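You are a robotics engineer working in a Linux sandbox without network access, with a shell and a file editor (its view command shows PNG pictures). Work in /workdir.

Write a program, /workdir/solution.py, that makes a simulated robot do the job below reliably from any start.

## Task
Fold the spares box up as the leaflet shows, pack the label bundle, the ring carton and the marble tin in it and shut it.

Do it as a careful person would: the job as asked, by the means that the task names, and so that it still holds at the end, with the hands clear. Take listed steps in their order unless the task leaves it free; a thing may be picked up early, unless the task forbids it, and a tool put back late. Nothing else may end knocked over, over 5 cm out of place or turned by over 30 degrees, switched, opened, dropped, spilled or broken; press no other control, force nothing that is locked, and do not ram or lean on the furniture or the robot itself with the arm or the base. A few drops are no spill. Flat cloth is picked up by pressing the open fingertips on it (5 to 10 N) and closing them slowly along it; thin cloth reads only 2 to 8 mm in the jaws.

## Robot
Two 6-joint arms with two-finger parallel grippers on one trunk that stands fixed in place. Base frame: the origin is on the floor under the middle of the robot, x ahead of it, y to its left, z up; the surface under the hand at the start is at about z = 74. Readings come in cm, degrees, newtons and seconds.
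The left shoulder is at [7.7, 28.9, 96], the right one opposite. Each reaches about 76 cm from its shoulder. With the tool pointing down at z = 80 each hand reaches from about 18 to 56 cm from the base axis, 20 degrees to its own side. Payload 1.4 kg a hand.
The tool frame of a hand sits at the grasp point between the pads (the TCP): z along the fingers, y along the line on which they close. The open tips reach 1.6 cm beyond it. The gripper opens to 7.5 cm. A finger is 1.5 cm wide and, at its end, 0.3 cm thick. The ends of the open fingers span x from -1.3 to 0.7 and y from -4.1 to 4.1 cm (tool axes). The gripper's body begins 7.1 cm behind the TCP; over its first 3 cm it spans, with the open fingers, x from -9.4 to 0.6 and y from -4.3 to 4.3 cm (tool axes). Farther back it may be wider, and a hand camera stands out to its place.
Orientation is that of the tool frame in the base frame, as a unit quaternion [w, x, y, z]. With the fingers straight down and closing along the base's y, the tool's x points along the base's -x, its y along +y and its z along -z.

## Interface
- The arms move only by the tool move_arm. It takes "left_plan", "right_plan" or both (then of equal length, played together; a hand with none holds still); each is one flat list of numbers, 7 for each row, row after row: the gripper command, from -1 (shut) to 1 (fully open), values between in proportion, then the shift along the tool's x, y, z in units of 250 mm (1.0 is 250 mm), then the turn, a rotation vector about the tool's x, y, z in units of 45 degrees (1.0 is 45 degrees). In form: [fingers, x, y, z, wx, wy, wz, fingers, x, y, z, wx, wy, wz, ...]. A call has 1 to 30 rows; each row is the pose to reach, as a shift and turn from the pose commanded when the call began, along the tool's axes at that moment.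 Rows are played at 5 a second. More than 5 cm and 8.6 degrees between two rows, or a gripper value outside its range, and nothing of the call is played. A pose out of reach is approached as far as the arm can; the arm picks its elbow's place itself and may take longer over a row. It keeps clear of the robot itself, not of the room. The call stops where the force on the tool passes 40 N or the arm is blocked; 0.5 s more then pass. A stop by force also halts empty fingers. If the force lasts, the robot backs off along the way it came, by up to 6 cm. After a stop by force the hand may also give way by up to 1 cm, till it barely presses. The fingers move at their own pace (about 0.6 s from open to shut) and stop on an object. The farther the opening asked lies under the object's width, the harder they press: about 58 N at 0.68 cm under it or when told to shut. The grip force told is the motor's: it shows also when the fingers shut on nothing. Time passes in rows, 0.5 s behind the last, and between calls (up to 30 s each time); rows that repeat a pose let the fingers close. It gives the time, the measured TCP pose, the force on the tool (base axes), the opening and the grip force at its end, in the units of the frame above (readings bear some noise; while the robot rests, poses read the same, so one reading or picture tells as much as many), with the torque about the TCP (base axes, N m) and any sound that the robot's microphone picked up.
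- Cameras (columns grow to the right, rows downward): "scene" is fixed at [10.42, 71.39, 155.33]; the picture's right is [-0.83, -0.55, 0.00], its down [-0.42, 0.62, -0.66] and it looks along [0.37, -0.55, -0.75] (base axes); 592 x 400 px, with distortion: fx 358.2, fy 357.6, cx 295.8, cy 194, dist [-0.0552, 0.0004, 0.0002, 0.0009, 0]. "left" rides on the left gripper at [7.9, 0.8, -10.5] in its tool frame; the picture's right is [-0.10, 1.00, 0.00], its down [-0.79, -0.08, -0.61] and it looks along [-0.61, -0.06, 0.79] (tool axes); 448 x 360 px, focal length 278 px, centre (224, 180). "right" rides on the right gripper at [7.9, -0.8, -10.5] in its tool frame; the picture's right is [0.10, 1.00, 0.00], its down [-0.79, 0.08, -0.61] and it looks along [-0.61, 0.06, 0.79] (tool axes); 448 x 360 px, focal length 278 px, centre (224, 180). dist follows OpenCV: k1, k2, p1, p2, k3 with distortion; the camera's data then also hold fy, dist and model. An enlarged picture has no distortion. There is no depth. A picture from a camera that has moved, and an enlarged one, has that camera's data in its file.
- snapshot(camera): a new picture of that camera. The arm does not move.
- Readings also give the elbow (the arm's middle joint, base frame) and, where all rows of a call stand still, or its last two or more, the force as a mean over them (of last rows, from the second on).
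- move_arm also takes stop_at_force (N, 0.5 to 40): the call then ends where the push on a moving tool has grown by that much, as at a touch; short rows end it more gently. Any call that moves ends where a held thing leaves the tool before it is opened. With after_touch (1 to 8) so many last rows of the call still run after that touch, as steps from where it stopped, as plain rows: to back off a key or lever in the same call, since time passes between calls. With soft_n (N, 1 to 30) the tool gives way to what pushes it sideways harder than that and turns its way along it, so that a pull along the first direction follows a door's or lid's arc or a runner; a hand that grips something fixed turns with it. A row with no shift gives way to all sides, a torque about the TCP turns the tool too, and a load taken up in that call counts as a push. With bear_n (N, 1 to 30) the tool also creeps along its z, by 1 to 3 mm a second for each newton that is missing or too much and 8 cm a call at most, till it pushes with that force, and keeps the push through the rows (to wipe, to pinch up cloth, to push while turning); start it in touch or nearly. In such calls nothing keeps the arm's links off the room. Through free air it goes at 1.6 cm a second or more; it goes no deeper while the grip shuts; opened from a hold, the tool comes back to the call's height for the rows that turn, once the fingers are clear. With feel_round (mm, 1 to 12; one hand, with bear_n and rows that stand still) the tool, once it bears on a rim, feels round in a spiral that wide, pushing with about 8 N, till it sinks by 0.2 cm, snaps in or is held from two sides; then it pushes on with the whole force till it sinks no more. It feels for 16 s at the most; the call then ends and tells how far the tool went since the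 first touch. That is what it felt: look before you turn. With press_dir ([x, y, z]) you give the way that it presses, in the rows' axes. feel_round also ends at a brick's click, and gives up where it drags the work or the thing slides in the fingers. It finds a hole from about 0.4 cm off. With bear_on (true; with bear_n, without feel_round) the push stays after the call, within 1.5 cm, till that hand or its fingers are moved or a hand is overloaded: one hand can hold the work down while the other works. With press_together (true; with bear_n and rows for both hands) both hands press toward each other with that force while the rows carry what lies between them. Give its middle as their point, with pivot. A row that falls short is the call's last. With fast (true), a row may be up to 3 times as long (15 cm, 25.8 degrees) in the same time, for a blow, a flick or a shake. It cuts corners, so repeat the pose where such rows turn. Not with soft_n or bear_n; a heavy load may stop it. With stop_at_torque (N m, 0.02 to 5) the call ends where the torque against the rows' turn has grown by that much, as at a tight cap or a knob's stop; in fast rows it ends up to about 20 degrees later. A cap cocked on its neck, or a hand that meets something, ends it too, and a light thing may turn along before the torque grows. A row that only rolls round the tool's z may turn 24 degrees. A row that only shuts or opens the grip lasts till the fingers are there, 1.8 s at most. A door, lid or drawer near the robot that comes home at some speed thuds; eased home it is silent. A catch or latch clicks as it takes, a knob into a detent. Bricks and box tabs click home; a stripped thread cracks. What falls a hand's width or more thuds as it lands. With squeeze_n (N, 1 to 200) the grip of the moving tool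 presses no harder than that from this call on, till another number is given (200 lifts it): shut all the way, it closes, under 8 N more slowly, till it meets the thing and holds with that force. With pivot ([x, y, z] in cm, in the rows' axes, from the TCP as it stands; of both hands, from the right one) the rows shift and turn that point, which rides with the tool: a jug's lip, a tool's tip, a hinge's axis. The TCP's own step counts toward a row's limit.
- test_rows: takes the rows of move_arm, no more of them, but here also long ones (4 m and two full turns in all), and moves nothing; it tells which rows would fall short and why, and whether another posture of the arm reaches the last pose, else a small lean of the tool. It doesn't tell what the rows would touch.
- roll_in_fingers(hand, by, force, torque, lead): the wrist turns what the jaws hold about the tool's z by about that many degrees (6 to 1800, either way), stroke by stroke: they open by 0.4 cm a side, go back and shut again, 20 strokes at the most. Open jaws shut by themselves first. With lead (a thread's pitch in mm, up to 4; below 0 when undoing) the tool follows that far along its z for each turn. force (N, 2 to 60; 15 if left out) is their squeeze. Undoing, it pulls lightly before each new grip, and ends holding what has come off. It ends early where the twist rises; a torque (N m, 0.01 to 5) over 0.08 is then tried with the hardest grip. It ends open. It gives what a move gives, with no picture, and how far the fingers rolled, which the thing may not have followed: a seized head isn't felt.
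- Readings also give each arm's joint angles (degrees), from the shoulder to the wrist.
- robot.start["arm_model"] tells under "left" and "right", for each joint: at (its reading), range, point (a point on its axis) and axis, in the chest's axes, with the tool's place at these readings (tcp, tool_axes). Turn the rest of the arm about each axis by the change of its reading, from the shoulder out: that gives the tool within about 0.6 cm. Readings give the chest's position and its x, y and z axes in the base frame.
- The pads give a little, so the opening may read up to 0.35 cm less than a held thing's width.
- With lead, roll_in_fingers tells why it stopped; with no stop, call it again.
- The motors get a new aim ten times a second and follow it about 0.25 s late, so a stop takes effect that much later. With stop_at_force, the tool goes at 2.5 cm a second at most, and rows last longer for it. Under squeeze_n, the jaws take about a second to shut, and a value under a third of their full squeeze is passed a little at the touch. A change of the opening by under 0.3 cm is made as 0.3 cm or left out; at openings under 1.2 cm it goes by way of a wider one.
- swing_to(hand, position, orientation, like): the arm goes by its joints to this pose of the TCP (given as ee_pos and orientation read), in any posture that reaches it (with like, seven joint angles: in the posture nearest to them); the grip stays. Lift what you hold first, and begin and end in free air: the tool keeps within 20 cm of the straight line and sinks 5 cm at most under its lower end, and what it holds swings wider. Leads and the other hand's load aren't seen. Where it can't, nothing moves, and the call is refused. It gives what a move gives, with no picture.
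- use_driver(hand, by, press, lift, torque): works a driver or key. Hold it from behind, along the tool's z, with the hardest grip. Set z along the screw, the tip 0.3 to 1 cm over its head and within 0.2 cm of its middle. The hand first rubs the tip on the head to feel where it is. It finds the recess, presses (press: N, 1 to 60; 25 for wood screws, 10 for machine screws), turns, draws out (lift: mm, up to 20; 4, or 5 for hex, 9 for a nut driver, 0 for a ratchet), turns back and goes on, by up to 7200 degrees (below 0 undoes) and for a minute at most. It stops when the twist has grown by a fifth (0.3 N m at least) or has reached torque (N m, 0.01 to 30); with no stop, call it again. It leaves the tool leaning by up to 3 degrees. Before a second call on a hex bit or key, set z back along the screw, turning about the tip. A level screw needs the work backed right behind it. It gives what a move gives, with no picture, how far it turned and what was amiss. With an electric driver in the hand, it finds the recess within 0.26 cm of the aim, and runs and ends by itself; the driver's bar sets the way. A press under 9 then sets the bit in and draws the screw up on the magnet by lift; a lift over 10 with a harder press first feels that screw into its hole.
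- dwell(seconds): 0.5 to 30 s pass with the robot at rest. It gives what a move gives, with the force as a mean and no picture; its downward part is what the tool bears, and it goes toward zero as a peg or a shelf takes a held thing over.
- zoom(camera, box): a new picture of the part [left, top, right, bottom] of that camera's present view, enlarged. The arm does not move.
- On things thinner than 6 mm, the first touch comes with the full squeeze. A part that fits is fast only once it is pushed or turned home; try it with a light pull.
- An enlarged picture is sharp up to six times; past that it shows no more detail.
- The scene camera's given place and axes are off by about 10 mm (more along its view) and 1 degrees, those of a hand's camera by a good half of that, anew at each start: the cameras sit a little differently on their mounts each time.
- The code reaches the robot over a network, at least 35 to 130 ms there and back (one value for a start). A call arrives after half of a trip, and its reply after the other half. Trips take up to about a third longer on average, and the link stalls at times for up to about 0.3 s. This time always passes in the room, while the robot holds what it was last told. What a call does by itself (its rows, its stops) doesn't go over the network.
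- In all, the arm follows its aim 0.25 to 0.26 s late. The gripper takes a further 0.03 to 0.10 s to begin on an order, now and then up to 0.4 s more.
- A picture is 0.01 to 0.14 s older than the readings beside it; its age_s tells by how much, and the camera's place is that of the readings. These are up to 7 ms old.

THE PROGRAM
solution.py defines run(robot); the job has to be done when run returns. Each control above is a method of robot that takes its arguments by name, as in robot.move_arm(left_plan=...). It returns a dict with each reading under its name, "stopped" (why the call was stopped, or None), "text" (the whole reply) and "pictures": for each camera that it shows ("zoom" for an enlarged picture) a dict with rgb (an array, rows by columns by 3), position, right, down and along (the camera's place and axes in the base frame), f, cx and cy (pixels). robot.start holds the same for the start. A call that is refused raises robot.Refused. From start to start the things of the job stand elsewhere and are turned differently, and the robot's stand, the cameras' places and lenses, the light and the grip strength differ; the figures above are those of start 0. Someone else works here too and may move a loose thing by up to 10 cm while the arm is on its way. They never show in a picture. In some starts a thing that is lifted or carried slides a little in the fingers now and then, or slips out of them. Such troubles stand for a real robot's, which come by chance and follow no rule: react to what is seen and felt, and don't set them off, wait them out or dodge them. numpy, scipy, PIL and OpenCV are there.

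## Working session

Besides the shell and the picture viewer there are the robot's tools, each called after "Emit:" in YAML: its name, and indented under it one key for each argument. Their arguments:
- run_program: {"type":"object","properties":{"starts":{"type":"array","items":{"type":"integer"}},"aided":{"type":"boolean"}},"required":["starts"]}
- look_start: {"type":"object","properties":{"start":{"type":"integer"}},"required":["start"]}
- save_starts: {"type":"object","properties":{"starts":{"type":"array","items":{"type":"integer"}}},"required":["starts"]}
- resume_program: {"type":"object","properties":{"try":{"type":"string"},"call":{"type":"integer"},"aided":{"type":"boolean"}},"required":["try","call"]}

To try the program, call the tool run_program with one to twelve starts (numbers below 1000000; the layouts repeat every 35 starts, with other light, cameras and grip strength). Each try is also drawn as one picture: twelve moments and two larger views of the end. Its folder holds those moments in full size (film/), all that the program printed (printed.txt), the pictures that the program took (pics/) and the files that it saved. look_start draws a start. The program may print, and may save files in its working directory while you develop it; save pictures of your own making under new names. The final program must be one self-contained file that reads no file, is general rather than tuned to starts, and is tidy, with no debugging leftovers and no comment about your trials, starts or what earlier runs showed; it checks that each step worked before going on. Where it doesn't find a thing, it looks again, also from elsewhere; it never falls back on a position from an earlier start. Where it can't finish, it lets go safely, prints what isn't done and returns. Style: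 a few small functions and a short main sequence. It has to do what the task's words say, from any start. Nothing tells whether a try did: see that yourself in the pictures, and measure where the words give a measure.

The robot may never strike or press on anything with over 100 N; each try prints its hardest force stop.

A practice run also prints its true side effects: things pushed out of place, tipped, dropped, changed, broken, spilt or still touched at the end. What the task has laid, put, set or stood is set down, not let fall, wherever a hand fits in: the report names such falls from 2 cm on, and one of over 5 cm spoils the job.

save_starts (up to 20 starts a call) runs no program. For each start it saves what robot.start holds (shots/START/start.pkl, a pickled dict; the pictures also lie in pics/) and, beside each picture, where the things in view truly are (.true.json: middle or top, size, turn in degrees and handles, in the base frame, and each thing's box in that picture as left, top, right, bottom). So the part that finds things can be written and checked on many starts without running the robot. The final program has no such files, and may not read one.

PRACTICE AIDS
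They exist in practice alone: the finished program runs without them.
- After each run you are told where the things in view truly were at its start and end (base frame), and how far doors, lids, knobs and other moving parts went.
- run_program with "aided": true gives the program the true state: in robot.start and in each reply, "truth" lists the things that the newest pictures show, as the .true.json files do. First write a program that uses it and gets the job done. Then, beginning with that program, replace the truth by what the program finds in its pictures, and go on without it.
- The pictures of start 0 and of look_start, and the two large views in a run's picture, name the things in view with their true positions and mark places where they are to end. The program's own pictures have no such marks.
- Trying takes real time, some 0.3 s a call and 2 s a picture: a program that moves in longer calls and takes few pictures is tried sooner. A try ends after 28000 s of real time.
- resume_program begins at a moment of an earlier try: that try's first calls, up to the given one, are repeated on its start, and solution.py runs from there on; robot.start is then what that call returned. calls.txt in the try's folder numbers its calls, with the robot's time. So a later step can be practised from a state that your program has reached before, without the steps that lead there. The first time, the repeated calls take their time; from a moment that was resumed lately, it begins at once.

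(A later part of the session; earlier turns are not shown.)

```bash
cd /workdir && wc -l parts/*.py && cat parts/5_fold.py
```

```text
  134 parts/1_geo.py
  264 parts/2_vis.py
  193 parts/3_ctl.py
  134 parts/4_cal.py
  129 parts/4z_survey.py
  361 parts/5_fold.py
  119 parts/6_lid.py
  166 parts/7_pack.py
  140 parts/8_job.py
 1640 total
# ---------------------------------------------------------------- folding

EASING = np.linspace(0, 1, 25) ** 1.3


def slope(angle):
    """The direction (inward, up) of a panel that is folded by this angle."""
    return np.array([-np.cos(np.radians(angle)), np.sin(np.radians(angle))])


def bent_by(bench, *names):
    return sum(bench.angles.get(name, 0) for name in names)


def hinge_frame(bench, name, along):
    """A frame on the table under a flat panel's hinge: x away from the panel, y along the hinge."""
    panel = PANELS[name]
    axis = np.array([*panel.axis, 0.0])
    return bench.box @ Frame(np.column_stack([np.cross(axis, UP), axis, UP]), (*panel.hinge, 0) + along * axis)


def aside(bench, arm, goal):
    """A waypoint like goal, but on the arm's own side of the box, out of the other hand's way."""
    x, y, z = goal.tool.t
    y = max(y, bench.box.t[1] + 14) if arm.side == "left" else min(y, bench.box.t[1] - 17)
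    place = np.array([np.clip(x, 30, 44), y, max(z, TABLE + 11)])
    swing = bearing(place - SHOULDER[arm.side]) - bearing(goal.tool.t - SHOULDER[arm.side])
    return Way(Frame(turn(swing * UP) @ goal.tool.R, place), goal.width, np.zeros(3), 3)


def come_in(bench, arm, *route, **options):
    bench.move(arm, aside(bench, arm, route[0]), *route, **options)


def let_go(bench, *arms, height=7.5):
    """Ease the hands' push, take them straight up to a height over the table, and then aside; one that holds the box down goes last."""
    routes = {}
    for arm in arms:
        if arm.goal.width < min(arm.width - 0.1, 1):
            bench.release(arm)
        here, goal = arm.tool, arm.goal
        above = Way(Frame(t=max(0, TABLE + height - arm.tip()[2]) * UP) @ here, goal.width, np.zeros(3), 1.5)
        route = [*[Way(here, goal.width, goal.push * share, 1) for share in (0.6, 0.3, 0)], above, aside(bench, arm, above)]
        routes[arm] = [goal] * 4 + route if goal.push[2] < -9 and len(arms) > 1 else route
    count = max(map(len, routes.values()))
    bench.move_both({arm: (route + route[-1:] * 4)[:count] for arm, route in routes.items()}, in_step=True)


def hold_down(bench, arm, spot, roll, force, width=5.0, lean=0, toward=None, brace=(0, 0)):
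    """Press the card to the table at a spot (box frame) with the fingertips, and stay so."""
    point, roll = bench.box((*spot, CARD)[:3]), bench.box.yaw + roll
    R = reaching(arm, point, roll, roll + 180 if toward is None else bench.box.yaw + toward, lean)
    come_in(bench, arm, way(point + 9 * UP, R, width), way(point + 2 * UP, R, width), way(point, R, width, push=-3 * UP, step=0.7),
            *[way(point, R, width, push=bench.box.R @ (*brace, -force) * share) for share in (0.5, 0.75, 1, 1)])


class Lever:
    """The rear finger of an open hand at work on a panel, placed by its distance from the hinge and its height."""

    def __init__(self, bench, arm, name, along, length, roll, effort, grip, skew=0, cant=0):
        self.bench, self.arm, self.hinge, self.flat = bench, arm, hinge_frame(bench, name, along), bent_by(bench, name) < 9
        self.length, self.roll, self.effort, self.grip, self.skew, self.cant = length, roll, effort, grip, skew, cant
        self.finger, self.lean = -np.sign(roll), 8

    def at(self, u, z, forward=0, up=0, step=1.0, width=OPEN, lean=0):
        R = self.hinge.R @ turn((self.cant, 0, 0)) @ pointing(self.roll, self.lean + lean)
        return way(self.hinge(u, 0, z), R, width, self.finger, self.hinge.R @ (forward, self.skew * forward, up), step)

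    def tip(self):
        return self.hinge.inv(self.arm.tip(self.finger))[::2]

    def move(self, *route):
        self.bench.move(self.arm, *route)

    def meet_edge(self, gap):
        """Set the fingertip on the table, or below the panel if that overhangs, and bring its pad hard against the edge."""
        at, length = self.at, self.length
        self.move(at(-gap - length, 1.3), *[at(-gap - length, 0, 0, -3, 0.5)] * 2)
        u, z = self.tip()
        floor, press, self.lean = (z, -2, 8) if z > -0.6 else (-0.9, 0, 14)
        for forward in (6, 8, 9):
            self.move(*[at(u + 0.5, floor, forward * share, press) for share in (0.5, 1, 1)])
            u = self.tip()[0]
            if u > -0.7 - length:
                break
        self.move(*[at(u, floor - 0.3, self.grip * share, 1.5 * press) for share in (0.6, 0.9, 0.9)])

    def pry(self, gap):
        """Lift the flat panel by the friction of the pad on its edge; gives the height to which it held."""
        at, length, grip, lift, angle = self.at, self.length, self.grip, 0.6 * self.effort, 0
        self.meet_edge(gap)
        u, z = self.tip()
        shift = u + length

        def on_edge(angle):
            c, s, up = np.cos(np.radians(angle)), np.sin(np.radians(angle)), np.interp(angle, (0, 2, 12), (-1.5, 1, lift))
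            return at(shift - length * c, z + length * s, grip * c + up * s, up * c - 0.7 * grip * s)

        for stage in np.split(42 * EASING, (13, 19)):
            self.move(*map(on_edge, stage))
            u, rise = self.tip() - (0, z)
            if np.hypot(min(u - shift, 0), rise) < length - 1.1 or u - shift > 1.5 - length * np.cos(np.radians(stage[-1])):
                self.move(at(u - 1, 4.5))
                self.withdraw()
                break
            angle = np.degrees(np.arcsin(np.clip(rise / length, 0, 0.9)))
            shift, lift = u + length * np.cos(np.radians(angle)), lift + np.clip(0.15 * (stage[-1] - angle), -1, 1)
        self.hinge, self.lean = self.hinge @ Frame(t=(np.clip(shift - 0.3, -1.5, 1.5), 0, 0)), 8
        return length * np.sin(np.radians(angle))

    def withdraw(self):
        self.move(self.at(-1.2 - self.length, 0.6 * self.tip()[1]))

    def behind(self, angle, force, step=0.8):
        """The waypoint at which the finger, from behind the panel, holds it at this angle."""
        c, s, late = np.cos(np.radians(angle)), np.sin(np.radians(angle)), np.clip((angle - 45) / 40, 0, 1)
        edge = np.array([-self.length * c, max(self.length * s - 1.3, 0.1)])
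        face = (self.length - 1.1) * np.array([-c, s]) + (-0.15 * s, CARD / 2 - 0.15 * c)
        along = np.interp(angle, (25, 60, 85, 120, 160), (5, 0, 0, -0.4 * force, 0))
        return self.at(*(edge + late * (face - edge)), force * s + along * c, force * c - along * s / 2, step,
                       np.interp(angle, (45, 85, 140, 170), (OPEN, 3, 3, 2)), np.interp(angle, (85, 160), (0, 14)))

    def angle(self):
        u, z = self.tip()
        return np.degrees(np.arctan2(z - CARD / 2, -u))

    def loosen(self):
        """Pry the panel up, if it is still flat, till its edge stays off the table."""
        if self.flat:
            come_in(self.bench, self.arm, self.at(2 - self.length, 7.5, step=2.5, width=3), self.at(1 - self.length, 3.5, step=2, width=5))
            if not any(self.pry(gap) > 2.1 for gap in (1.1, 0.5, 0.9)):
                raise Stuck("the finger slips off the card's edge")
            self.withdraw()
        else:
            come_in(self.bench, self.arm, self.at(-0.9 - self.length, 9, step=2.5), self.at(-0.9 - self.length, 2, step=1.5))
        return self

    def fold(self, end, shift=0):
        """Fold the loosened panel to the angle end, from a place shifted along it; hold it there, and let it spring back."""
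        self.hinge = self.hinge @ Frame(t=(0, shift, 0))
        force, done = self.effort, min(88, end - 15)
        angles = [angle for angle in (6, 9, 12, 15, 19, 24, 30, 37, 45, 52, 60, 67, 74, 81) if angle < done]
        self.move(self.at(-0.9 - self.length, 0.1), *[self.behind(angle, force * min(1, angle / 60)) for angle in (*angles, done, done)])
        for attempt in range(8):
            lag = done - self.angle()
            force, goal = min(force + np.clip(0.2 * lag, -2, 2), 11), min(end, done + np.clip(32 - 1.5 * lag, 0, 30))
            self.move(*[self.behind(angle, force) for angle in (*np.linspace(done, goal, 4)[1:], goal)])
            if done == end:
                break
            done = goal
        self.bench.wait(1)
        self.move(*[self.behind(end * (0.55 + 0.45 * share), 0.5 * force * share, 1.2) for share in np.linspace(1, 0, 6)])


def fold_side(bench, name, end):
    if name[1] < 0:
        hold_down(bench, bench.left, (7, 2), 260, 18, 0, 32, 255, (-6, -1))
        Lever(bench, bench.right, name, -2.4, 5.3, -90, 5.3, 10.5, 0.2, 8).loosen().fold(end, -2.3)
    else:
        hold_down(bench, bench.right, (-4.5, 1), 275, 18, 0, 30, 50, (3, 0))
        Lever(bench, bench.left, name, -3, 5.3, 90, 5.3, 10.5).loosen().fold(end)
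    let_go(bench, bench.left, bench.right)


def ear_ways(s, e, angle):
    """The directions (box frame) along an ear at this angle, and in which it swings on."""
    c, n = np.cos(np.radians(angle)), np.sin(np.radians(angle))
    return np.array([-s * n, e * c, 0]), np.array([-s * c, -e * n, 0])


def fold_back_ear(bench, name, end):
    """Sweep a back ear round with the outer fingertip, pushing low so that its side stays upright."""
    s = name[1]

    def at(angle, rise=0.0, gap=0.0, step=0.8):
        along, ahead = ear_ways(s, 1, angle)
        lean, z, width = (np.interp(angle, (0, 50, 120), values) for values in ((3, 6, 20), (1.3, 1.4, 1.8), (5.5, 3.5, 3)))
        R = pointing(268, lean, bearing(ahead))
        point = (s * 10.15, 7.57, z + rise) + 4.3 * along - (CARD / 2 + gap) * ahead - R @ (0.6, -0.25 * s * (angle > 90), 0)
        return way(bench.box(point), bench.box.R @ R, width, -s, 1.5 * bench.box.R @ ahead * (gap == 0), step)

    hold_down(bench, bench.right, (2, -16), 180, 10)
    swing_ear(bench, bench.left, at, bench.angles.get(name, 0), end)


FINGER = np.array([(x, y, -h) for h, back, thick in ((0, -0.7, 0.25), (1.5, -2.3, 0.5)) for x in (0.6, back) for y in (0, thick)])


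def fold_front_ear(bench, name, end):
    """Sweep a front ear round with the inner finger and pinch it toward its side, which the back ear props up."""
    s = name[1]
    R = reaching(bench.right, bench.box(s * 9, -4, 4), bench.box.yaw + 270, bench.box.yaw + (65 if s > 0 else 90), 10, 15)
    offsets = FINGER * (1, s, 1) @ R.T @ bench.box.R

    def at(angle, rise=0.0, gap=0.0, step=0.8):
        along, ahead = ear_ways(s, -1, angle)
        reach = np.interp(angle, (0, 90, 140), (5.0, 4.2, 4.2))
        point = (s * 10.15, -7.57, 3.5 + 0.7 * rise) + reach * along - (np.max(offsets @ ahead) + CARD / 2 + gap) * ahead
        width = np.clip(10.15 - s * point[0] + np.interp(angle, (80, 125), (2.2, CARD / 2)), 2.0, OPEN)
        return way(bench.box(point), R, width, s, 2 * bench.box.R @ ahead * (gap == 0 and angle < 110), step)

    hold_down(bench, bench.left, (-2, 15), 190, 10)
    swing_ear(bench, bench.right, at, bench.angles.get(name, 0), end)


def swing_ear(bench, arm, at, start, end):
    """Take an ear well past square, as it springs back, along the waypoints that at gives for its angles."""
    start = min(start, 0)
    come_in(bench, arm, at(start, 6.5, 2, 2.5), at(start, gap=2, step=1.5), *map(at, np.linspace(start, 45, 5)))
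    bench.move(arm, *map(at, (60, 75, 90, 90)))
    bench.move(arm, *map(at, np.linspace(102, end, 5)), at(end), at(end))
    bench.wait(1)
    bench.move(arm, *[at(angle, gap=0.1, step=1.2) for angle in np.linspace(end, 70, 5)], at(70, 6.5, 0.3, 1.5))
    let_go(bench, bench.left, bench.right, height=9)


def arch_rim(bench):
    """Lift the flat inner wall's edge into an arch till the first crease, at the arch's crown, gives."""
    def lifting(rise, extra=0):
        return lever.at(u + rise ** 2 / 22, z + rise, lever.grip + extra, np.interp(rise, (0, 0.4, 2.3, 3.3), (-1.5, 0.7, 0.1, -0.6)))

    lever = Lever(bench, bench.right, "front", 2, 11.2, 90, 3.4, 13)
    come_in(bench, bench.right, lever.at(-11, 7.5, step=2.5))
    lever.meet_edge(1.1)
    u, z = lever.tip()
    lever.move(*map(lifting, 4.2 * EASING), lifting(4.2), lifting(4.2))
    if lever.tip()[0] < u + 1.7:
        lever.move(*[lifting(4.5, 2)] * 5)
    u, z = lever.tip()
    lever.move(lever.at(u - 0.5, z), lever.at(u - 2, 7.5, step=1.5))


class Front:
    """The right hand at work on the front wall and its rolled rim; places are (inward, up) from the wall's hinge."""

    def __init__(self, bench, cant):
        self.bench, self.arm, self.cant, self.hinge = bench, bench.right, cant, hinge_frame(bench, "front", 2)

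    def at(self, place, lean, width, finger=0, push=(0, 0), step=0.8):
        R = self.hinge.R @ turn((0, -lean, 0)) @ pointing(90, self.cant, -90)
        return way(self.hinge(place[0], 0, place[1]), R, width, finger, self.hinge.R @ (push[0], 0, push[1]), step)

    def move(self, *route, **options):
        self.bench.move(self.arm, *route, **options)

    @staticmethod
    def on_inner(front, top, inner, length):
        return (0, CARD / 2) + 5.33 * slope(front) + 0.69 * slope(front + top) + length * slope(front + top + inner)

    def pinch_rim(self, front, total):
        """Stand the inner wall up from these angles with the outer finger, till it lies along the pad, and shut the fingers on it."""
        def lifting(total, force=0, back=0, width=OPEN, step=0.6):
            u, z = self.on_inner(front, total - front, 0, 5.2) - np.interp(total, (29, 66), (2.0, 3.3)) * slope(66)
            return self.at((u - back, max(z, 0.6)), 24, width, -1, (force, 0), step)

        total = min(total, 66)
        start = lifting(total, 0, 2.2, step=1.5)
        self.move(start._replace(tool=Frame(t=7 * UP) @ start.tool, step=2.5), start)
        self.move(*[lifting(angle, 4 + 0.1 * (66 - angle)) for angle in (*np.linspace(total, 66, 5), 66)])
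        self.move(*[lifting(66, 3, 0, width) for width in (5, 2.5, 0)])
        self.bench.grip(self.arm, 200)

    def crease_walls(self):
        """With the pinched inner wall, fold the wall's top past square and then the wall up, and let both spring back."""
        def holding(front, top, push=(0, 0), width=0):
            return self.at(self.on_inner(front, top, 0, 1.9), 90 - front - top, width, 0, push)

        self.move(*[holding(0, top, (4, -5)) for top in (70, 85, 100, 113, 113, 113)])
        self.bench.wait(1)
        self.move(*[holding(front, 108 - front / 6 - front, 4.5 * slope(front + 90)) for front in (10, 25, 40, 54, 54, 54)])
        self.move(holding(42, 54, 2 * slope(132)), holding(30, 60), *[holding(30, 60, width=OPEN)] * 4)

    def wall_angle(self):
        u, z = self.hinge.inv(self.arm.tip(-1))[::2]
        return np.degrees(np.arctan2(z - CARD / 2, -u - 0.15))

    def stand_wall(self):
        """Push the wall upright with the outer finger, while the inner one passes over the inner wall."""
        def standing(front, lean, width, force):
            return self.at((0, CARD / 2) + 4.3 * slope(front) - 0.15 * slope(front + 90), lean, width, -1, force * slope(front + 90))

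        rest, across = [bent_by(self.bench, name) for name in ("front", "top", "inner")], slope(155)
        rim = 5.5 * slope(rest[0])
        rim -= np.clip((OPEN - (self.on_inner(*rest, 5.5) - rim) @ across) / 2, 0.5, 1.5) * across
        come_in(self.bench, self.arm, self.at(rim + 7.5 * slope(65), 25, OPEN, -1, step=2), self.at(rim - slope(65), 25, OPEN, -1, step=1.5))
        force, stages = 5.5, [(front, 20 + 0.34 * front) for front in (35, 50, 65, 78, 78) if front > rest[0] - 10]
        self.move(*[standing(front, lean, OPEN, force * front / 88) for front, lean in stages])
        force += np.clip(0.12 * (79 - self.wall_angle()), -2.5, 1.5)
        for attempt in range(4):
            self.move(*[standing(88, 50, OPEN, force)] * 3)
            if self.wall_angle() > 86:
                break
            force += min(0.3 * (90 - self.wall_angle()), 2.5)
        self.move(*[standing(88, 50, width, force) for width in (6.8, 6.1, 6.1)], squeeze_n=200)
        return force

    def roll(self):
        """Take the inner wall down over the ears with the inner finger, while the outer one keeps the wall upright."""
        def rolling(total):
            inner, strain = max(total - 180, 8), np.clip((total - rest) / 33, 0, 1)
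            tip = self.on_inner(88, total - 88 - inner, inner, 3.8) - 0.15 * slope(total + 90)
            span = tip - (-0.4, np.interp(total, (180, 215, 245, 270), (3.8, 2.5, 1.8, 1.5)))
            push = strain * np.interp(total, (180, 190, 215, 260), (5.5, 8, 8, 3)) * slope(np.interp(total, (230, 270), (270, 300)))
            return self.at(tip, bearing(span), np.linalg.norm(span), 1, push + (0.85 * (1 - strain) * need, 0))

        need, rest = self.stand_wall(), 88 + bent_by(self.bench, "top", "inner")
        for stage in ((150, 160, 170), (180, 184), (174, 165), (180, 190, 197), (205, 215), (225, 235), (247, 260)):
            self.bench.work({self.arm: list(map(rolling, (*stage, stage[-1])))})
            if self.arm.width > self.arm.goal.width + 0.8 or self.arm.tip()[2] > self.arm.goal.tool(0, 0, TIP)[2] + 1.8:
                raise Stuck("the inner wall has caught on something")

    def seat_tabs(self):
        """Squeeze the two walls together at their feet, which brings the tabs over their slots, and rock them in."""
        self.bench.work({self.arm: [self.at((1.1, 0.2), 0, 2.9, push=(0, -3))] * 3})
        for lean, squeeze in ((0, 200), (-4, 30), (-4, 14)):
            self.move(*[self.at((0.35, 0.6), lean, 0)] * 6, squeeze_n=squeeze)
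        self.move(*[self.at((0.35, 0.8), 0, 2)] * 3, *[self.at((0, 0.8), 0, OPEN)] * 4, squeeze_n=200)
        self.bench.work({self.arm: [self.at((0, 11), 0, OPEN)]})


def hold_floor(bench):
    hold_down(bench, bench.left, (-2.5, 1.5), 230, 16, 0, 25, 285, (0, -3))


def crease_front(bench):
    front, total = Front(bench, 20), bent_by(bench, "front", "top", "inner")
    hold_floor(bench)
    if total < 14:
        arch_rim(bench)
    else:
        come_in(bench, bench.right, front.at((-9, 12), 24, OPEN, step=2.5))
    front.pinch_rim(bent_by(bench, "front"), max(total, 25))
    front.crease_walls()
    let_go(bench, bench.left, bench.right, height=11)


def roll_front(bench):
    front = Front(bench, 12)
    if bent_by(bench, "front") < 78:
        hold_floor(bench)
        front.roll()
    else:
        press_rim(bench)
        if bench.clicks >= 2:
            return
        come_in(bench, bench.right, front.at((1.1, 8), 0, 5, step=2), front.at((1.1, 1), 0, 5))
    front.seat_tabs()
    let_go(bench, bench.left, bench.right, height=9)


def press_rim(bench):
    """Press the front wall's rim down, so that the tabs go right home."""
    rim, R = bench.box(0, -7.4, 5.7), bench.box.R @ pointing(90)
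    park(bench, bench.right)
    come_in(bench, bench.left, way(rim + 3 * UP, R, 5), way(rim + 0.8 * UP, R, 5, step=0.7))
    for forces in ((5, 10, 16, 22), (25, 28), (31, 34)):
        if forces[0] < 28 or bench.clicks < 2:
            bench.move(bench.left, *[way(rim, R, 5, push=-force * UP) for force in np.repeat(forces, 3)])
    let_go(bench, bench.left, height=10)
```

```bash
cd /workdir && cat parts/3_ctl.py
```

```text
# ---------------------------------------------------------------- moving the arms

OPEN = 7.5
TIP = 1.6
MOST_GIVE = 11.8
STIFFNESS = np.array([80.0, 80.0, 80.0, 12.0, 10.0, 10.0])
FLAW_SPREAD = np.array([2, 2, 2, 3.5, 3, 3] + [0.7] * 3 + [0.6] * 3 + [1.2, 1.2, 0.5, 0.4])
Way = namedtuple("Way", "tool width push step", defaults=[np.zeros(3), 1.0])


def way(point, R, width=OPEN, finger=0, push=(0, 0, 0), step=2.5):
    """A waypoint with a fingertip (finger -1 or 1 along the tool's y; 0 for their middle) at a point.

    There the hand is to push with the given force; it gets there in rows of step cm.
    """
    return Way(Frame(R, point - R @ (0, finger * width / 2, TIP)), width, np.asarray(push, float), step)


def pose_in(reply, side):
    w, x, y, z = reply[side + "_orientation"]
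    return Frame(Rotation.from_quat([x, y, z, w]).as_matrix(), reply[side + "_ee_pos"])


def outreach(joints):
    return (UPPER_ARM * np.sin(np.radians(joints[1])) + FOREARM * np.sin(np.radians(joints[1] + joints[2] - CRANK))) / 40


def bent(joints, flaws):
    """How far the true joint angles lie from their readings."""
    return flaws[:6] + np.eye(6)[1] * (0.9 + flaws[15]) * outreach(joints)


def true_tool(side, joints, flaws):
    return Frame(t=flaws[12:15]) @ chain(side, joints + bent(joints, flaws))[0]


class Arm:
    """One arm: its readings, its commanded pose and the flaws that set the true hand apart from the readings.

    The flaws are six joint offsets, the camera's shift and turn on its mount, the arm's shift and its sag.
    """

    def __init__(self, side, start):
        self.side, self.flaws, self.slack = side, np.zeros(len(FLAW_SPREAD)), np.zeros(6)
        self.mount = pose_in(start, side).inv @ stated_camera(start["pictures"][side])
        self.read(start)
        self.restart()

    def read(self, reply):
        self.joints = joints_for(self.side, pose_in(reply, self.side))
        self.width, self.force = reply[self.side + "_gripper_width"], np.array(reply[self.side + "_force"])
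        self.holding = reply[self.side + "_grasp_force"] > 2.5 and self.width > 0.12

    def restart(self):
        """Take the present pose as the commanded one."""
        self.command = chain(self.side, self.joints)[0]
        self.goal = Way(self.tool, self.width, np.zeros(3), 1.0)

    @property
    def tool(self):
        return true_tool(self.side, self.joints, self.flaws)

    @property
    def camera(self):
        return self.tool @ nudged(self.mount, self.flaws[6:12])

    def tip(self, finger=0):
        return self.tool(0, finger * self.width / 2, TIP)

    def unwound(self, route):
        """The route with a waypoint halfway through each big turn, so that the wrist goes the way round that it can."""
        ways = []
        for start, goal in zip([self.goal, *route], route):
            if np.linalg.norm(turned(start.tool.R.T @ goal.tool.R)) > 100:
                halfway = chain(self.side, (joints_for(self.side, start.tool) + joints_for(self.side, goal.tool)) / 2)[0]
                ways.append(goal._replace(tool=Frame(halfway.R, (start.tool.t + goal.tool.t) / 2)))
            ways.append(goal)
        return ways

    def counts(self, route):
        """The number of rows for each leg of a route."""
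        legs = [(start.tool.inv @ goal.tool, goal.step) for start, goal in zip([self.goal, *route], route)]
        return [int(max(np.linalg.norm(leg.t), np.linalg.norm(turned(leg.R)) / 2.7) / step) + 1 for leg, step in legs]

    def rows(self, route, counts):
        """Commanded poses that lead along the route, with the joints' friction and give allowed for."""
        rows, reached = [(self.command, self.goal.width)], self.joints
        for goal, count in zip(route, counts):
            start, self.goal = self.goal, goal
            for share in np.arange(1, count + 1) / count:
                joints = joints_for(self.side, Frame(t=-self.flaws[12:15]) @ start.tool.toward(goal.tool, share))
                joints -= bent(joints, self.flaws)
                self.slack, reached = np.clip(self.slack + (joints - reached) / 0.2, -1, 1), joints
                tool, axes, points = chain(self.side, joints)
                torques = np.cross(axes, tool(0, 0, TIP) - points) @ (start.push + share * (goal.push - start.push)) / 100
                friction = np.array([0.25, 0.3 + 1.1 * outreach(joints), 0.75, 0.8, 0.8, 0.9])
                give = np.degrees(torques / STIFFNESS)
                give *= MOST_GIVE / max(MOST_GIVE, *abs(give), np.linalg.norm(chain(self.side, joints + give)[0].t - tool.t))
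                aim = joints + self.slack * friction + give
                aim, last = clear_of_chest(chain(self.side, np.clip(aim, LOWEST + 1, HIGHEST - 1))[0]), rows[-1][0]
                parts = int(max(np.linalg.norm(aim.t - last.t) / 4.9, np.linalg.norm(turned(last.R.T @ aim.R)) / 8.5)) + 1
                rows += [(last.toward(aim, k / parts), start.width + share * (goal.width - start.width))
                         for k in range(1, parts + 1)]
        return rows[1:]

    def plan(self, rows):
        numbers = []
        for pose, width in rows:
            step = self.command.inv @ pose
            numbers += [np.clip(2 * width / OPEN - 1, -1, 1), *step.t / 25, *turned(step.R) / 45]
        self.command = rows[-1][0]
        return [float(number) for number in numbers]


class Bench:
    """The robot, with what is known of the box: its place and its hinge angles."""

    def __init__(self, robot):
        self.robot, self.box, self.angles, self.locked, self.clicks, self.stopped = robot, None, {}, (), 0, None
        self.left, self.right = Arm("left", robot.start), Arm("right", robot.start)

    def take(self, reply):
        for arm in (self.left, self.right):
            arm.read(reply)
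        self.clicks += reply["text"].count("click")
        return reply

    def move(self, arm, *route, **options):
        return self.move_both({arm: arm.unwound(route)}, **options)

    def move_both(self, routes, in_step=False, **options):
        counts = {arm: arm.counts(route) for arm, route in routes.items()}
        rows = {arm: arm.rows(route, np.max(list(counts.values()), 0) if in_step else counts[arm])
                for arm, route in routes.items()}
        count = max(map(len, rows.values()))
        for first in range(0, count, 30):
            plans = {arm.side + "_plan": arm.plan((own + own[-1:] * count)[first:min(first + 30, count)])
                     for arm, own in rows.items()}
            reply = self.take(self.robot.move_arm(**plans, **options))
            if reply["stopped"] or "short by" in reply["text"]:
                for arm in (self.left, self.right):
                    arm.restart()
                self.stopped = reply["stopped"] or ("the arms would meet" if "other arm" in reply["text"] else "a pose was out of reach")
                raise Stuck(self.stopped)

    def work(self, routes):
        """Move the hands in step with card between their fingers; if the card gives way and so ends the call, go on."""
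        goals = {arm: [routes.get(arm, [arm.goal])[-1]] * 3 for arm in (self.left, self.right)}
        for attempt in (routes, goals, goals):
            try:
                return self.move_both(attempt, in_step=True)
            except Stuck as why:
                if "held thing" not in str(why):
                    raise
        raise Stuck("the card keeps leaving the fingers")

    def grip(self, arm, squeeze):
        """Shut the fingers with this force, and wait till they have met something or each other."""
        for attempt in range(4):
            self.move(arm, *[arm.goal._replace(width=0)] * 6, squeeze_n=squeeze)
            if arm.holding or arm.width < 0.12:
                break

    def release(self, arm, by=2.5):
        self.move(arm, *[Way(arm.tool, min(arm.width + by, OPEN))] * 4)

    def recover(self):
        """After a stop the robot's aim is known only roughly: lift the hands and give it a new one."""
        if self.stopped:
            arms, apart, self.stopped = (self.left, self.right), "arms would meet" in self.stopped, None
            if apart:
                self.move_both({arm: [Way(Frame(t=(0, y, 2)) @ arm.tool, arm.width)] for arm, y in zip(arms, (3, -4))})
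            for arm in arms:
                if 0.12 < arm.width < OPEN - 0.3:
                    self.release(arm, OPEN)
            self.move_both({arm: [Way(Frame(t=max(TABLE + 12 - arm.tip()[2], 0) * UP) @ arm.tool, arm.width)] for arm in arms})
            for arm in arms:
                arm.restart()
                x, y, z, w = Rotation.from_matrix(arm.command.R).as_quat()
                self.take(self.robot.swing_to(hand=arm.side, position=arm.command.t.tolist(), orientation=[w, x, y, z]))

    def wait(self, seconds):
        return self.take(self.robot.dwell(seconds=seconds))

    def picture(self, camera):
        return self.robot.snapshot(camera=camera)["pictures"][camera]

    def look(self, arm):
        """A picture from a hand's camera, with that camera's true frame and the part that the hand leaves clear."""
        picture = self.picture(arm.side)
        return dict(picture, camera=arm.camera, clear=past_fingers(picture, arm.tool.inv @ arm.camera, arm.width))
```

```bash
cd /workdir && cat parts/8_job.py parts/6_lid.py
```

```text
# ---------------------------------------------------------------- the job

def retreat(bench):
    """Let go and take both hands clear, whatever has happened."""
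    for attempt in range(3):
        try:
            bench.recover()
            return let_go(bench, bench.left, bench.right, height=12)
        except (Stuck, bench.robot.Refused) as why:
            print("While taking the hands clear:", why)


def tried(bench, step, *arguments):
    """Run a step and tell whether it ran through; if not, the hands are taken clear."""
    try:
        step(*arguments)
        bench.recover()
        return True
    except Stuck as why:
        print("A step was broken off:", why)
        retreat(bench)
        return False


def achieve(bench, what, done, step, expected={}, place=None, tries=4):
    """Repeat a step, with the box at a place and a look at it after each time, till it is seen to be done."""
    for attempt in range(tries):
        if done():
            return
        if place:
            tried(bench, line_up, bench, place)
        guess = expected if tried(bench, step, bench) else {name: bent_by(bench, name) for name in expected}
        if not any(tried(bench, survey, bench, guess) for look in range(2)):
            raise Stuck("the box was lost from sight")
    if not done():
        raise Stuck(f"couldn't {what}")


def crease(bench, name, fold, least, end, expected, place):
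    """Fold a panel so far that it stays at the angle least or more; each time a little farther."""
    def step(bench):
        nonlocal end
        rest = bent_by(bench, name)
        end = min(end + (least + 3 - rest) * 1.5 * (rest > least - 20), 178)
        fold(bench, name, end)

    achieve(bench, f"fold the {name if isinstance(name, str) else name[0]}", lambda: bent_by(bench, name) >= least, step, expected, place, 5)


def line_up(bench, target):
    """Slide the box to where the next step needs it, unless it lies there."""
    def step(bench):
        spots = {bench.left: (0, 24, 0), bench.right: (0, 0 if bent_by(bench, "front", "top", "inner") > 15 else -12, 0)}
        slide(bench, spots, bench.box, target)
        bench.box = target
        let_go(bench, bench.left, bench.right)

    achieve(bench, "slide the box into place", lambda: np.linalg.norm((bench.box.t - target.t) * (1, 0.5, 0)) < 1.3
            and abs(bench.box.yaw - target.yaw) < 4.5, step, tries=3)


TRAY_PLACE, LID_PLACE = on_table(37.5, 14.6, 1), on_table(37.2, 3, 0)


def set_up(bench):
    """Find the blank, clear the table for it, lay it out between the hands and gauge them on it."""
    def needed(points):
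        return any(within(bench.box.toward(TRAY_PLACE, share).inv(points), margin).any()
                   for share, margin in ((0, 0), (0.33, 0.8), (0.67, 0.8), (1, 2.8)))

    find_blank(bench)
    park(bench, bench.left)
    gauge(bench, bench.right, 2.5)
    for thing in reversed(THINGS):
        tried(bench, make_room, bench, thing, needed)
    park(bench, bench.right)
    view_blank(bench, bench.left, 0.5)
    lay_out(bench, TRAY_PLACE)
    if not (gauge(bench, bench.left, 2.5) and gauge(bench, bench.right, 0.01)):
        raise Stuck("the hands' cameras don't make out the blank")
    survey(bench)


def fold_sides(bench):
    for s in (-1, 1):
        crease(bench, ("side", s), fold_side, 80, 157 - 2 * s, {("ear", s, 1): -15, ("ear", s, -1): -15, ("side", s): 84}, TRAY_PLACE)


def fold_ears(bench):
    for e, fold, least, end in ((1, fold_back_ear, 84, 166), (-1, fold_front_ear, 78, 158)):
        for s in (-1, 1):
            crease(bench, ("ear", s, e), fold, least, end, {("ear", s, e): least + 6}, TRAY_PLACE)


def fold_front(bench):
    achieve(bench, "crease the front wall", lambda: bent_by(bench, "front") > 17 and bent_by(bench, "top", "inner") > 40,
            crease_front, dict(front=28, top=56), TRAY_PLACE, 6)
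    rolled = dict(front=90, top=88, inner=92)
    achieve(bench, "roll the inner wall in till its tabs click", lambda: bench.clicks >= 2, roll_front, rolled, TRAY_PLACE, 6)
    tried(bench, press_rim, bench)
    bench.angles.update(rolled)
    bench.locked = [*rolled, *[name for s in (-1, 1) for name in (("side", s), ("ear", s, -1))]]
    bench.angles.update({name: 90 for name in bench.locked[3:]})
    survey(bench)


def fold_lid(bench):
    line_up(bench, LID_PLACE)
    for wing in (("wing", -1), ("wing", 1)):
        if wing[1] > 0 or table_under_near_wing(bench):
            tried(bench, achieve, bench, "loosen a wing", lambda: bent_by(bench, wing) > 8, partial(loosen_wing, s=wing[1]), {wing: 18}, LID_PLACE, 3)
        crease(bench, wing, fold_lid_panel, 87, 174, {wing: 95}, LID_PLACE)
    crease(bench, "flap", fold_lid_panel, 42, 98, dict(flap=55), LID_PLACE)
    achieve(bench, "raise the lid", lambda: bent_by(bench, "back", "lid") > 22, raise_lid, dict(back=33, lid=0))


def pack_things(bench):
    for thing in THINGS:
        achieve(bench, f"pack the {thing.name}", partial(place_in_box, bench, thing), partial(pack, thing=thing), tries=6)


def shut_box(bench):
    achieve(bench, "shut the lid", lambda: bent_by(bench, "back", "lid") > 172, shut_lid, dict(back=88, lid=93, flap=86))


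STEPS = {"lay the blank out": set_up, "stand the sides up": fold_sides, "fold the ears in": fold_ears,
         "roll the front wall over": fold_front, "fold the lid up": fold_lid, "pack the three things": pack_things,
         "shut the box": shut_box}


def run(robot):
    bench, open_steps = Bench(robot), list(STEPS)
    try:
        for what, step in STEPS.items():
            step(bench)
            open_steps.remove(what)
    except (Stuck, robot.Refused) as why:
        print(f"Stopped: {why}. Not done: {', '.join(open_steps)}.")
        retreat(bench)
    tried(bench, park, bench, bench.left, bench.right)
# ---------------------------------------------------------------- the lid

def table_under_near_wing(bench):
    """Feel, beside the near wing, whether the table reaches so far."""
    point = bench.box(-12.4, 11, 0)
    R = reaching(bench.left, point, bench.box.yaw + 245)
    come_in(bench, bench.left, way(point + 9 * UP, R, 0), way(point + UP, R, 0), *[way(point - 1.5 * UP, R, 0, push=-2 * UP, step=0.6)] * 2)
    found = bench.left.tip()[2] > TABLE - 1.4
    let_go(bench, bench.left, height=9)
    return found


def loosen_wing(bench, s):
    """Hold a wing flat and tip the box up about its crease, so that the wing's edge stays off the table afterwards."""
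    hinge, right = hinge_frame(bench, ("wing", s), 0), bench.right

    def at(angle, width=0, rise=0.0, step=1.2):
        box = hinge @ Frame(turn((0, -angle, 0))) @ hinge.inv @ bench.box
        return way(box(1 - 3 * s, -7.55, 2.8 + rise), box.R @ pointing(180, 13 + 19 * s), width, step=step)

    come_in(bench, right, at(0, 4, 6, 2.5), at(0, 4))
    hold_down(bench, bench.left, (s * 10.7 + 0.3, 22), 180 - 90 * s, 16, 0)
    bench.grip(right, 200)
    bench.move(right, *map(at, (8, 16, 24, 32, 40, 44, 44, 44, 36, 28, 22)))
    let_go(bench, bench.left, height=12)
    bench.move(right, *map(at, (15, 8, 3, 0)))
    let_go(bench, right, height=9)


def fold_lid_panel(bench, name, end):
    """Fold a wing or the flap right over onto the lid, so that it springs back to a little past square."""
    holding, along, *working = {
        ("wing", -1): (((1, 19.5), 190, 15, 0, 38, 80, (-3, 1)), 23, -90, 5.2, 10),
        ("wing", 1): (((-4, 17.5), 350, 16, 0, 15, 65, (3, 1)), -19.7, 90, 4.5, 9),
        "flap": (((-3, 19.5), 150, 16, 0, 35, 80, (0, 4)), -3, -90, 4.2, 10)}[name]
    lever = Lever(bench, bench.left, name, along, 4.45, *working)
    bench.move(bench.left, lever.at(-3, 13, step=3, width=3))
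    hold_down(bench, bench.right, *holding)
    lever.loosen().fold(end)
    let_go(bench, bench.left, bench.right, height=11)


def on_lid(angle, length):
    """A place (inward, up from the back wall's hinge) on the lid when it has swung by this angle; the wall goes first."""
    return (0, CARD / 2) + 5.29 * slope(min(angle, 90)) + length * slope(angle)


def behind_lid(bench, angle, force=2.0, shift=(0, 0), step=1.2):
    """The waypoint at which the shut fingers hold the lid at this angle from outside."""
    hinge, stand_off = hinge_frame(bench, "back", 0), np.interp(angle, (20, 60, 90, 170), (3.0, 1.2, 0.3, CARD / 2))
    u, z = on_lid(angle, np.interp(angle, (20, 55, 90), (13.2, 12.2, 9.0))) - np.interp(angle, (135, 150), (0, 1.5)) * slope(angle) - stand_off * slope(angle + 90) + shift
    forward, up = force * slope(angle + 90)
    R = hinge.R @ pointing(-90, np.interp(angle, (60, 100, 150), (45, 32, 38)))
    return way(hinge(u, 0, z), R, 0, 0, hinge.R @ (forward, 0, up), step)


def on_flap(bench, angle, width=0.0, reach=2.3, step=1.2):
    """The waypoint at which the fingers pinch the folded flap when the lid has swung by this angle."""
    hinge, flap = hinge_frame(bench, "back", 0), angle + bench.angles["flap"]
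    u, z = on_lid(angle, 14.73) + reach * slope(flap)
    return way(hinge(u, 0, z), hinge.R @ pointing(-90, 90 - flap), width, step=step)


def raise_lid(bench):
    """Lift the lid by its flap, then stand it and the back wall up from behind, and let them spring back."""
    left, start = bench.left, max(bench.angles.get("back", 0) + bench.angles.get("lid", 0), 0)
    bench.move(left, on_flap(bench, start, 3.2, 9, 3))
    hold_down(bench, bench.right, (3, -1), 270, 16, 0, 28, 90, (0, 2))
    if start < 10:
        bench.move(left, on_flap(bench, start, 3.2))
        bench.grip(left, 30)
        bench.move(left, *[on_flap(bench, angle) for angle in (12, 24, 36, 48, 48, 36, 26, 20)])
        bench.move(left, *[on_flap(bench, 20, 3.5)] * 3, on_flap(bench, 20, 3.5, 7.5))
    bench.move(left, behind_lid(bench, 13, 0, (-8, 9), 2.5), behind_lid(bench, 13, 0, (-6, 0.5), 2), behind_lid(bench, 13, 0),
               *[behind_lid(bench, angle) for angle in (*range(20, 91, 10), 90)])
    bench.move(left, *[behind_lid(bench, angle, 0) for angle in (75, 60, 45)], behind_lid(bench, 45, 0, (-9, -1), 2), look_down(bench, left, 33))
    let_go(bench, bench.right)


def astride(bench, angle, flap, force=0.0, gap=0.0, shift=(0, 0), step=0.8):
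    """The waypoint at which the right hand has one finger on the lid and the other on its flap, at these angles."""
    hinge, inward = hinge_frame(bench, "back", 0), slope(angle + flap + 90)
    tip = on_lid(angle, 14.73) + 3.0 * slope(angle + flap) - (CARD / 2 + gap) * inward + shift
    span = on_lid(angle, np.interp(flap, (55, 105), (12.5, 10.8))) - CARD / 2 * slope(angle + 90) + shift - tip
    R = hinge.R @ turn((0, bearing(span * (-1, 1)), 0)) @ pointing(-90, 20, 90)
    forward, up = -force * slope(angle) - (0, 1.5 * (shift == (0, 0)))
    return way(hinge(tip[0], 0, tip[1]), R, np.linalg.norm(span), -1, hinge.R @ (forward, 0, up), step)


def backing(bench, force, shift=(0, 0), step=0.8):
    """The waypoint at which the left hand's shut fingers hold the back wall upright."""
    hinge = hinge_frame(bench, "back", 0)
    return way(hinge(shift[0] - 0.45, 0, 4.2 + shift[1]), hinge.R @ pointing(-90, 38), 0, 0, hinge.R @ (force, 0, -0.5 * force), step)


def pressing(bench, angle, force, step=0.8):
    hinge, (u, z) = hinge_frame(bench, "back", 0), on_lid(angle, 12.3) + (0, CARD / 2)
    return way(hinge(u, 0, z), hinge.R @ turn((0, 5, 0)) @ pointing(-90, 20, 90), 5.5, 1, -force * UP, step)


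def shut_lid(bench):
    left, right = bench.left, bench.right
    hold_down(bench, right, (10.5, -3.2, 5.45), 180, 10, 0, 43, 90)
    bench.move(left, behind_lid(bench, 40, 0, (-5, 5), 3), behind_lid(bench, 40, 0, (-3, 0), 2), *[behind_lid(bench, angle) for angle in range(40, 101, 10)])
    bench.move(left, *[behind_lid(bench, angle) for angle in (110, 120, 130, 138)])
    here = right.tool
    bench.move(right, Way(here, 0, np.zeros(3), 0.5), Way(Frame(t=bench.box.R @ (1, -3, 3)) @ here, 0, np.zeros(3), 1),
               Way(Frame(t=bench.box.R @ (0, -10, 8)) @ here, 0, np.zeros(3), 2))
    bench.move(left, *[behind_lid(bench, angle) for angle in (146, 152)])
    bench.move(right, astride(bench, 150, 50, 0, 1, (6, 1.5), 2), astride(bench, 150, 50, 0, 1, (1, 1.5), 1.5), astride(bench, 156, 50, 0, 0.3))
    bench.move(left, behind_lid(bench, 152, 0, (-1, 1.5)), backing(bench, 0, (-3, 4), 1.5), backing(bench, 0, (-3, 0.5), 1.5), backing(bench, 1))
    for angle, flap, force in ((156, 65, 2), (156, 80, 4), (157, 92, 5.5), (159, 104, 7), (163, 104, 7), (167, 102, 6)):
        bench.move_both({left: [backing(bench, force + 1)] * 2, right: [astride(bench, angle, flap, force)] * 2}, in_step=True)
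    bench.move_both({left: [backing(bench, 3)] * 2, right: [astride(bench, 167, 90, 0, 0.5), pressing(bench, 168, 2)]}, in_step=True)
    for angle, force in ((173, 4), (178, 6), (181, 8), (182, 12)):
        bench.move_both({left: [backing(bench, 3)] * 2, right: [pressing(bench, angle, force)] * 2}, in_step=True)
    bench.move_both({left: [backing(bench, 0), backing(bench, 0, (-2, 0))], right: [pressing(bench, 182, 8)] * 2}, in_step=True)
    bench.move(right, pressing(bench, 180, 0), pressing(bench, 172, 0))
    let_go(bench, left, right, height=14)
```

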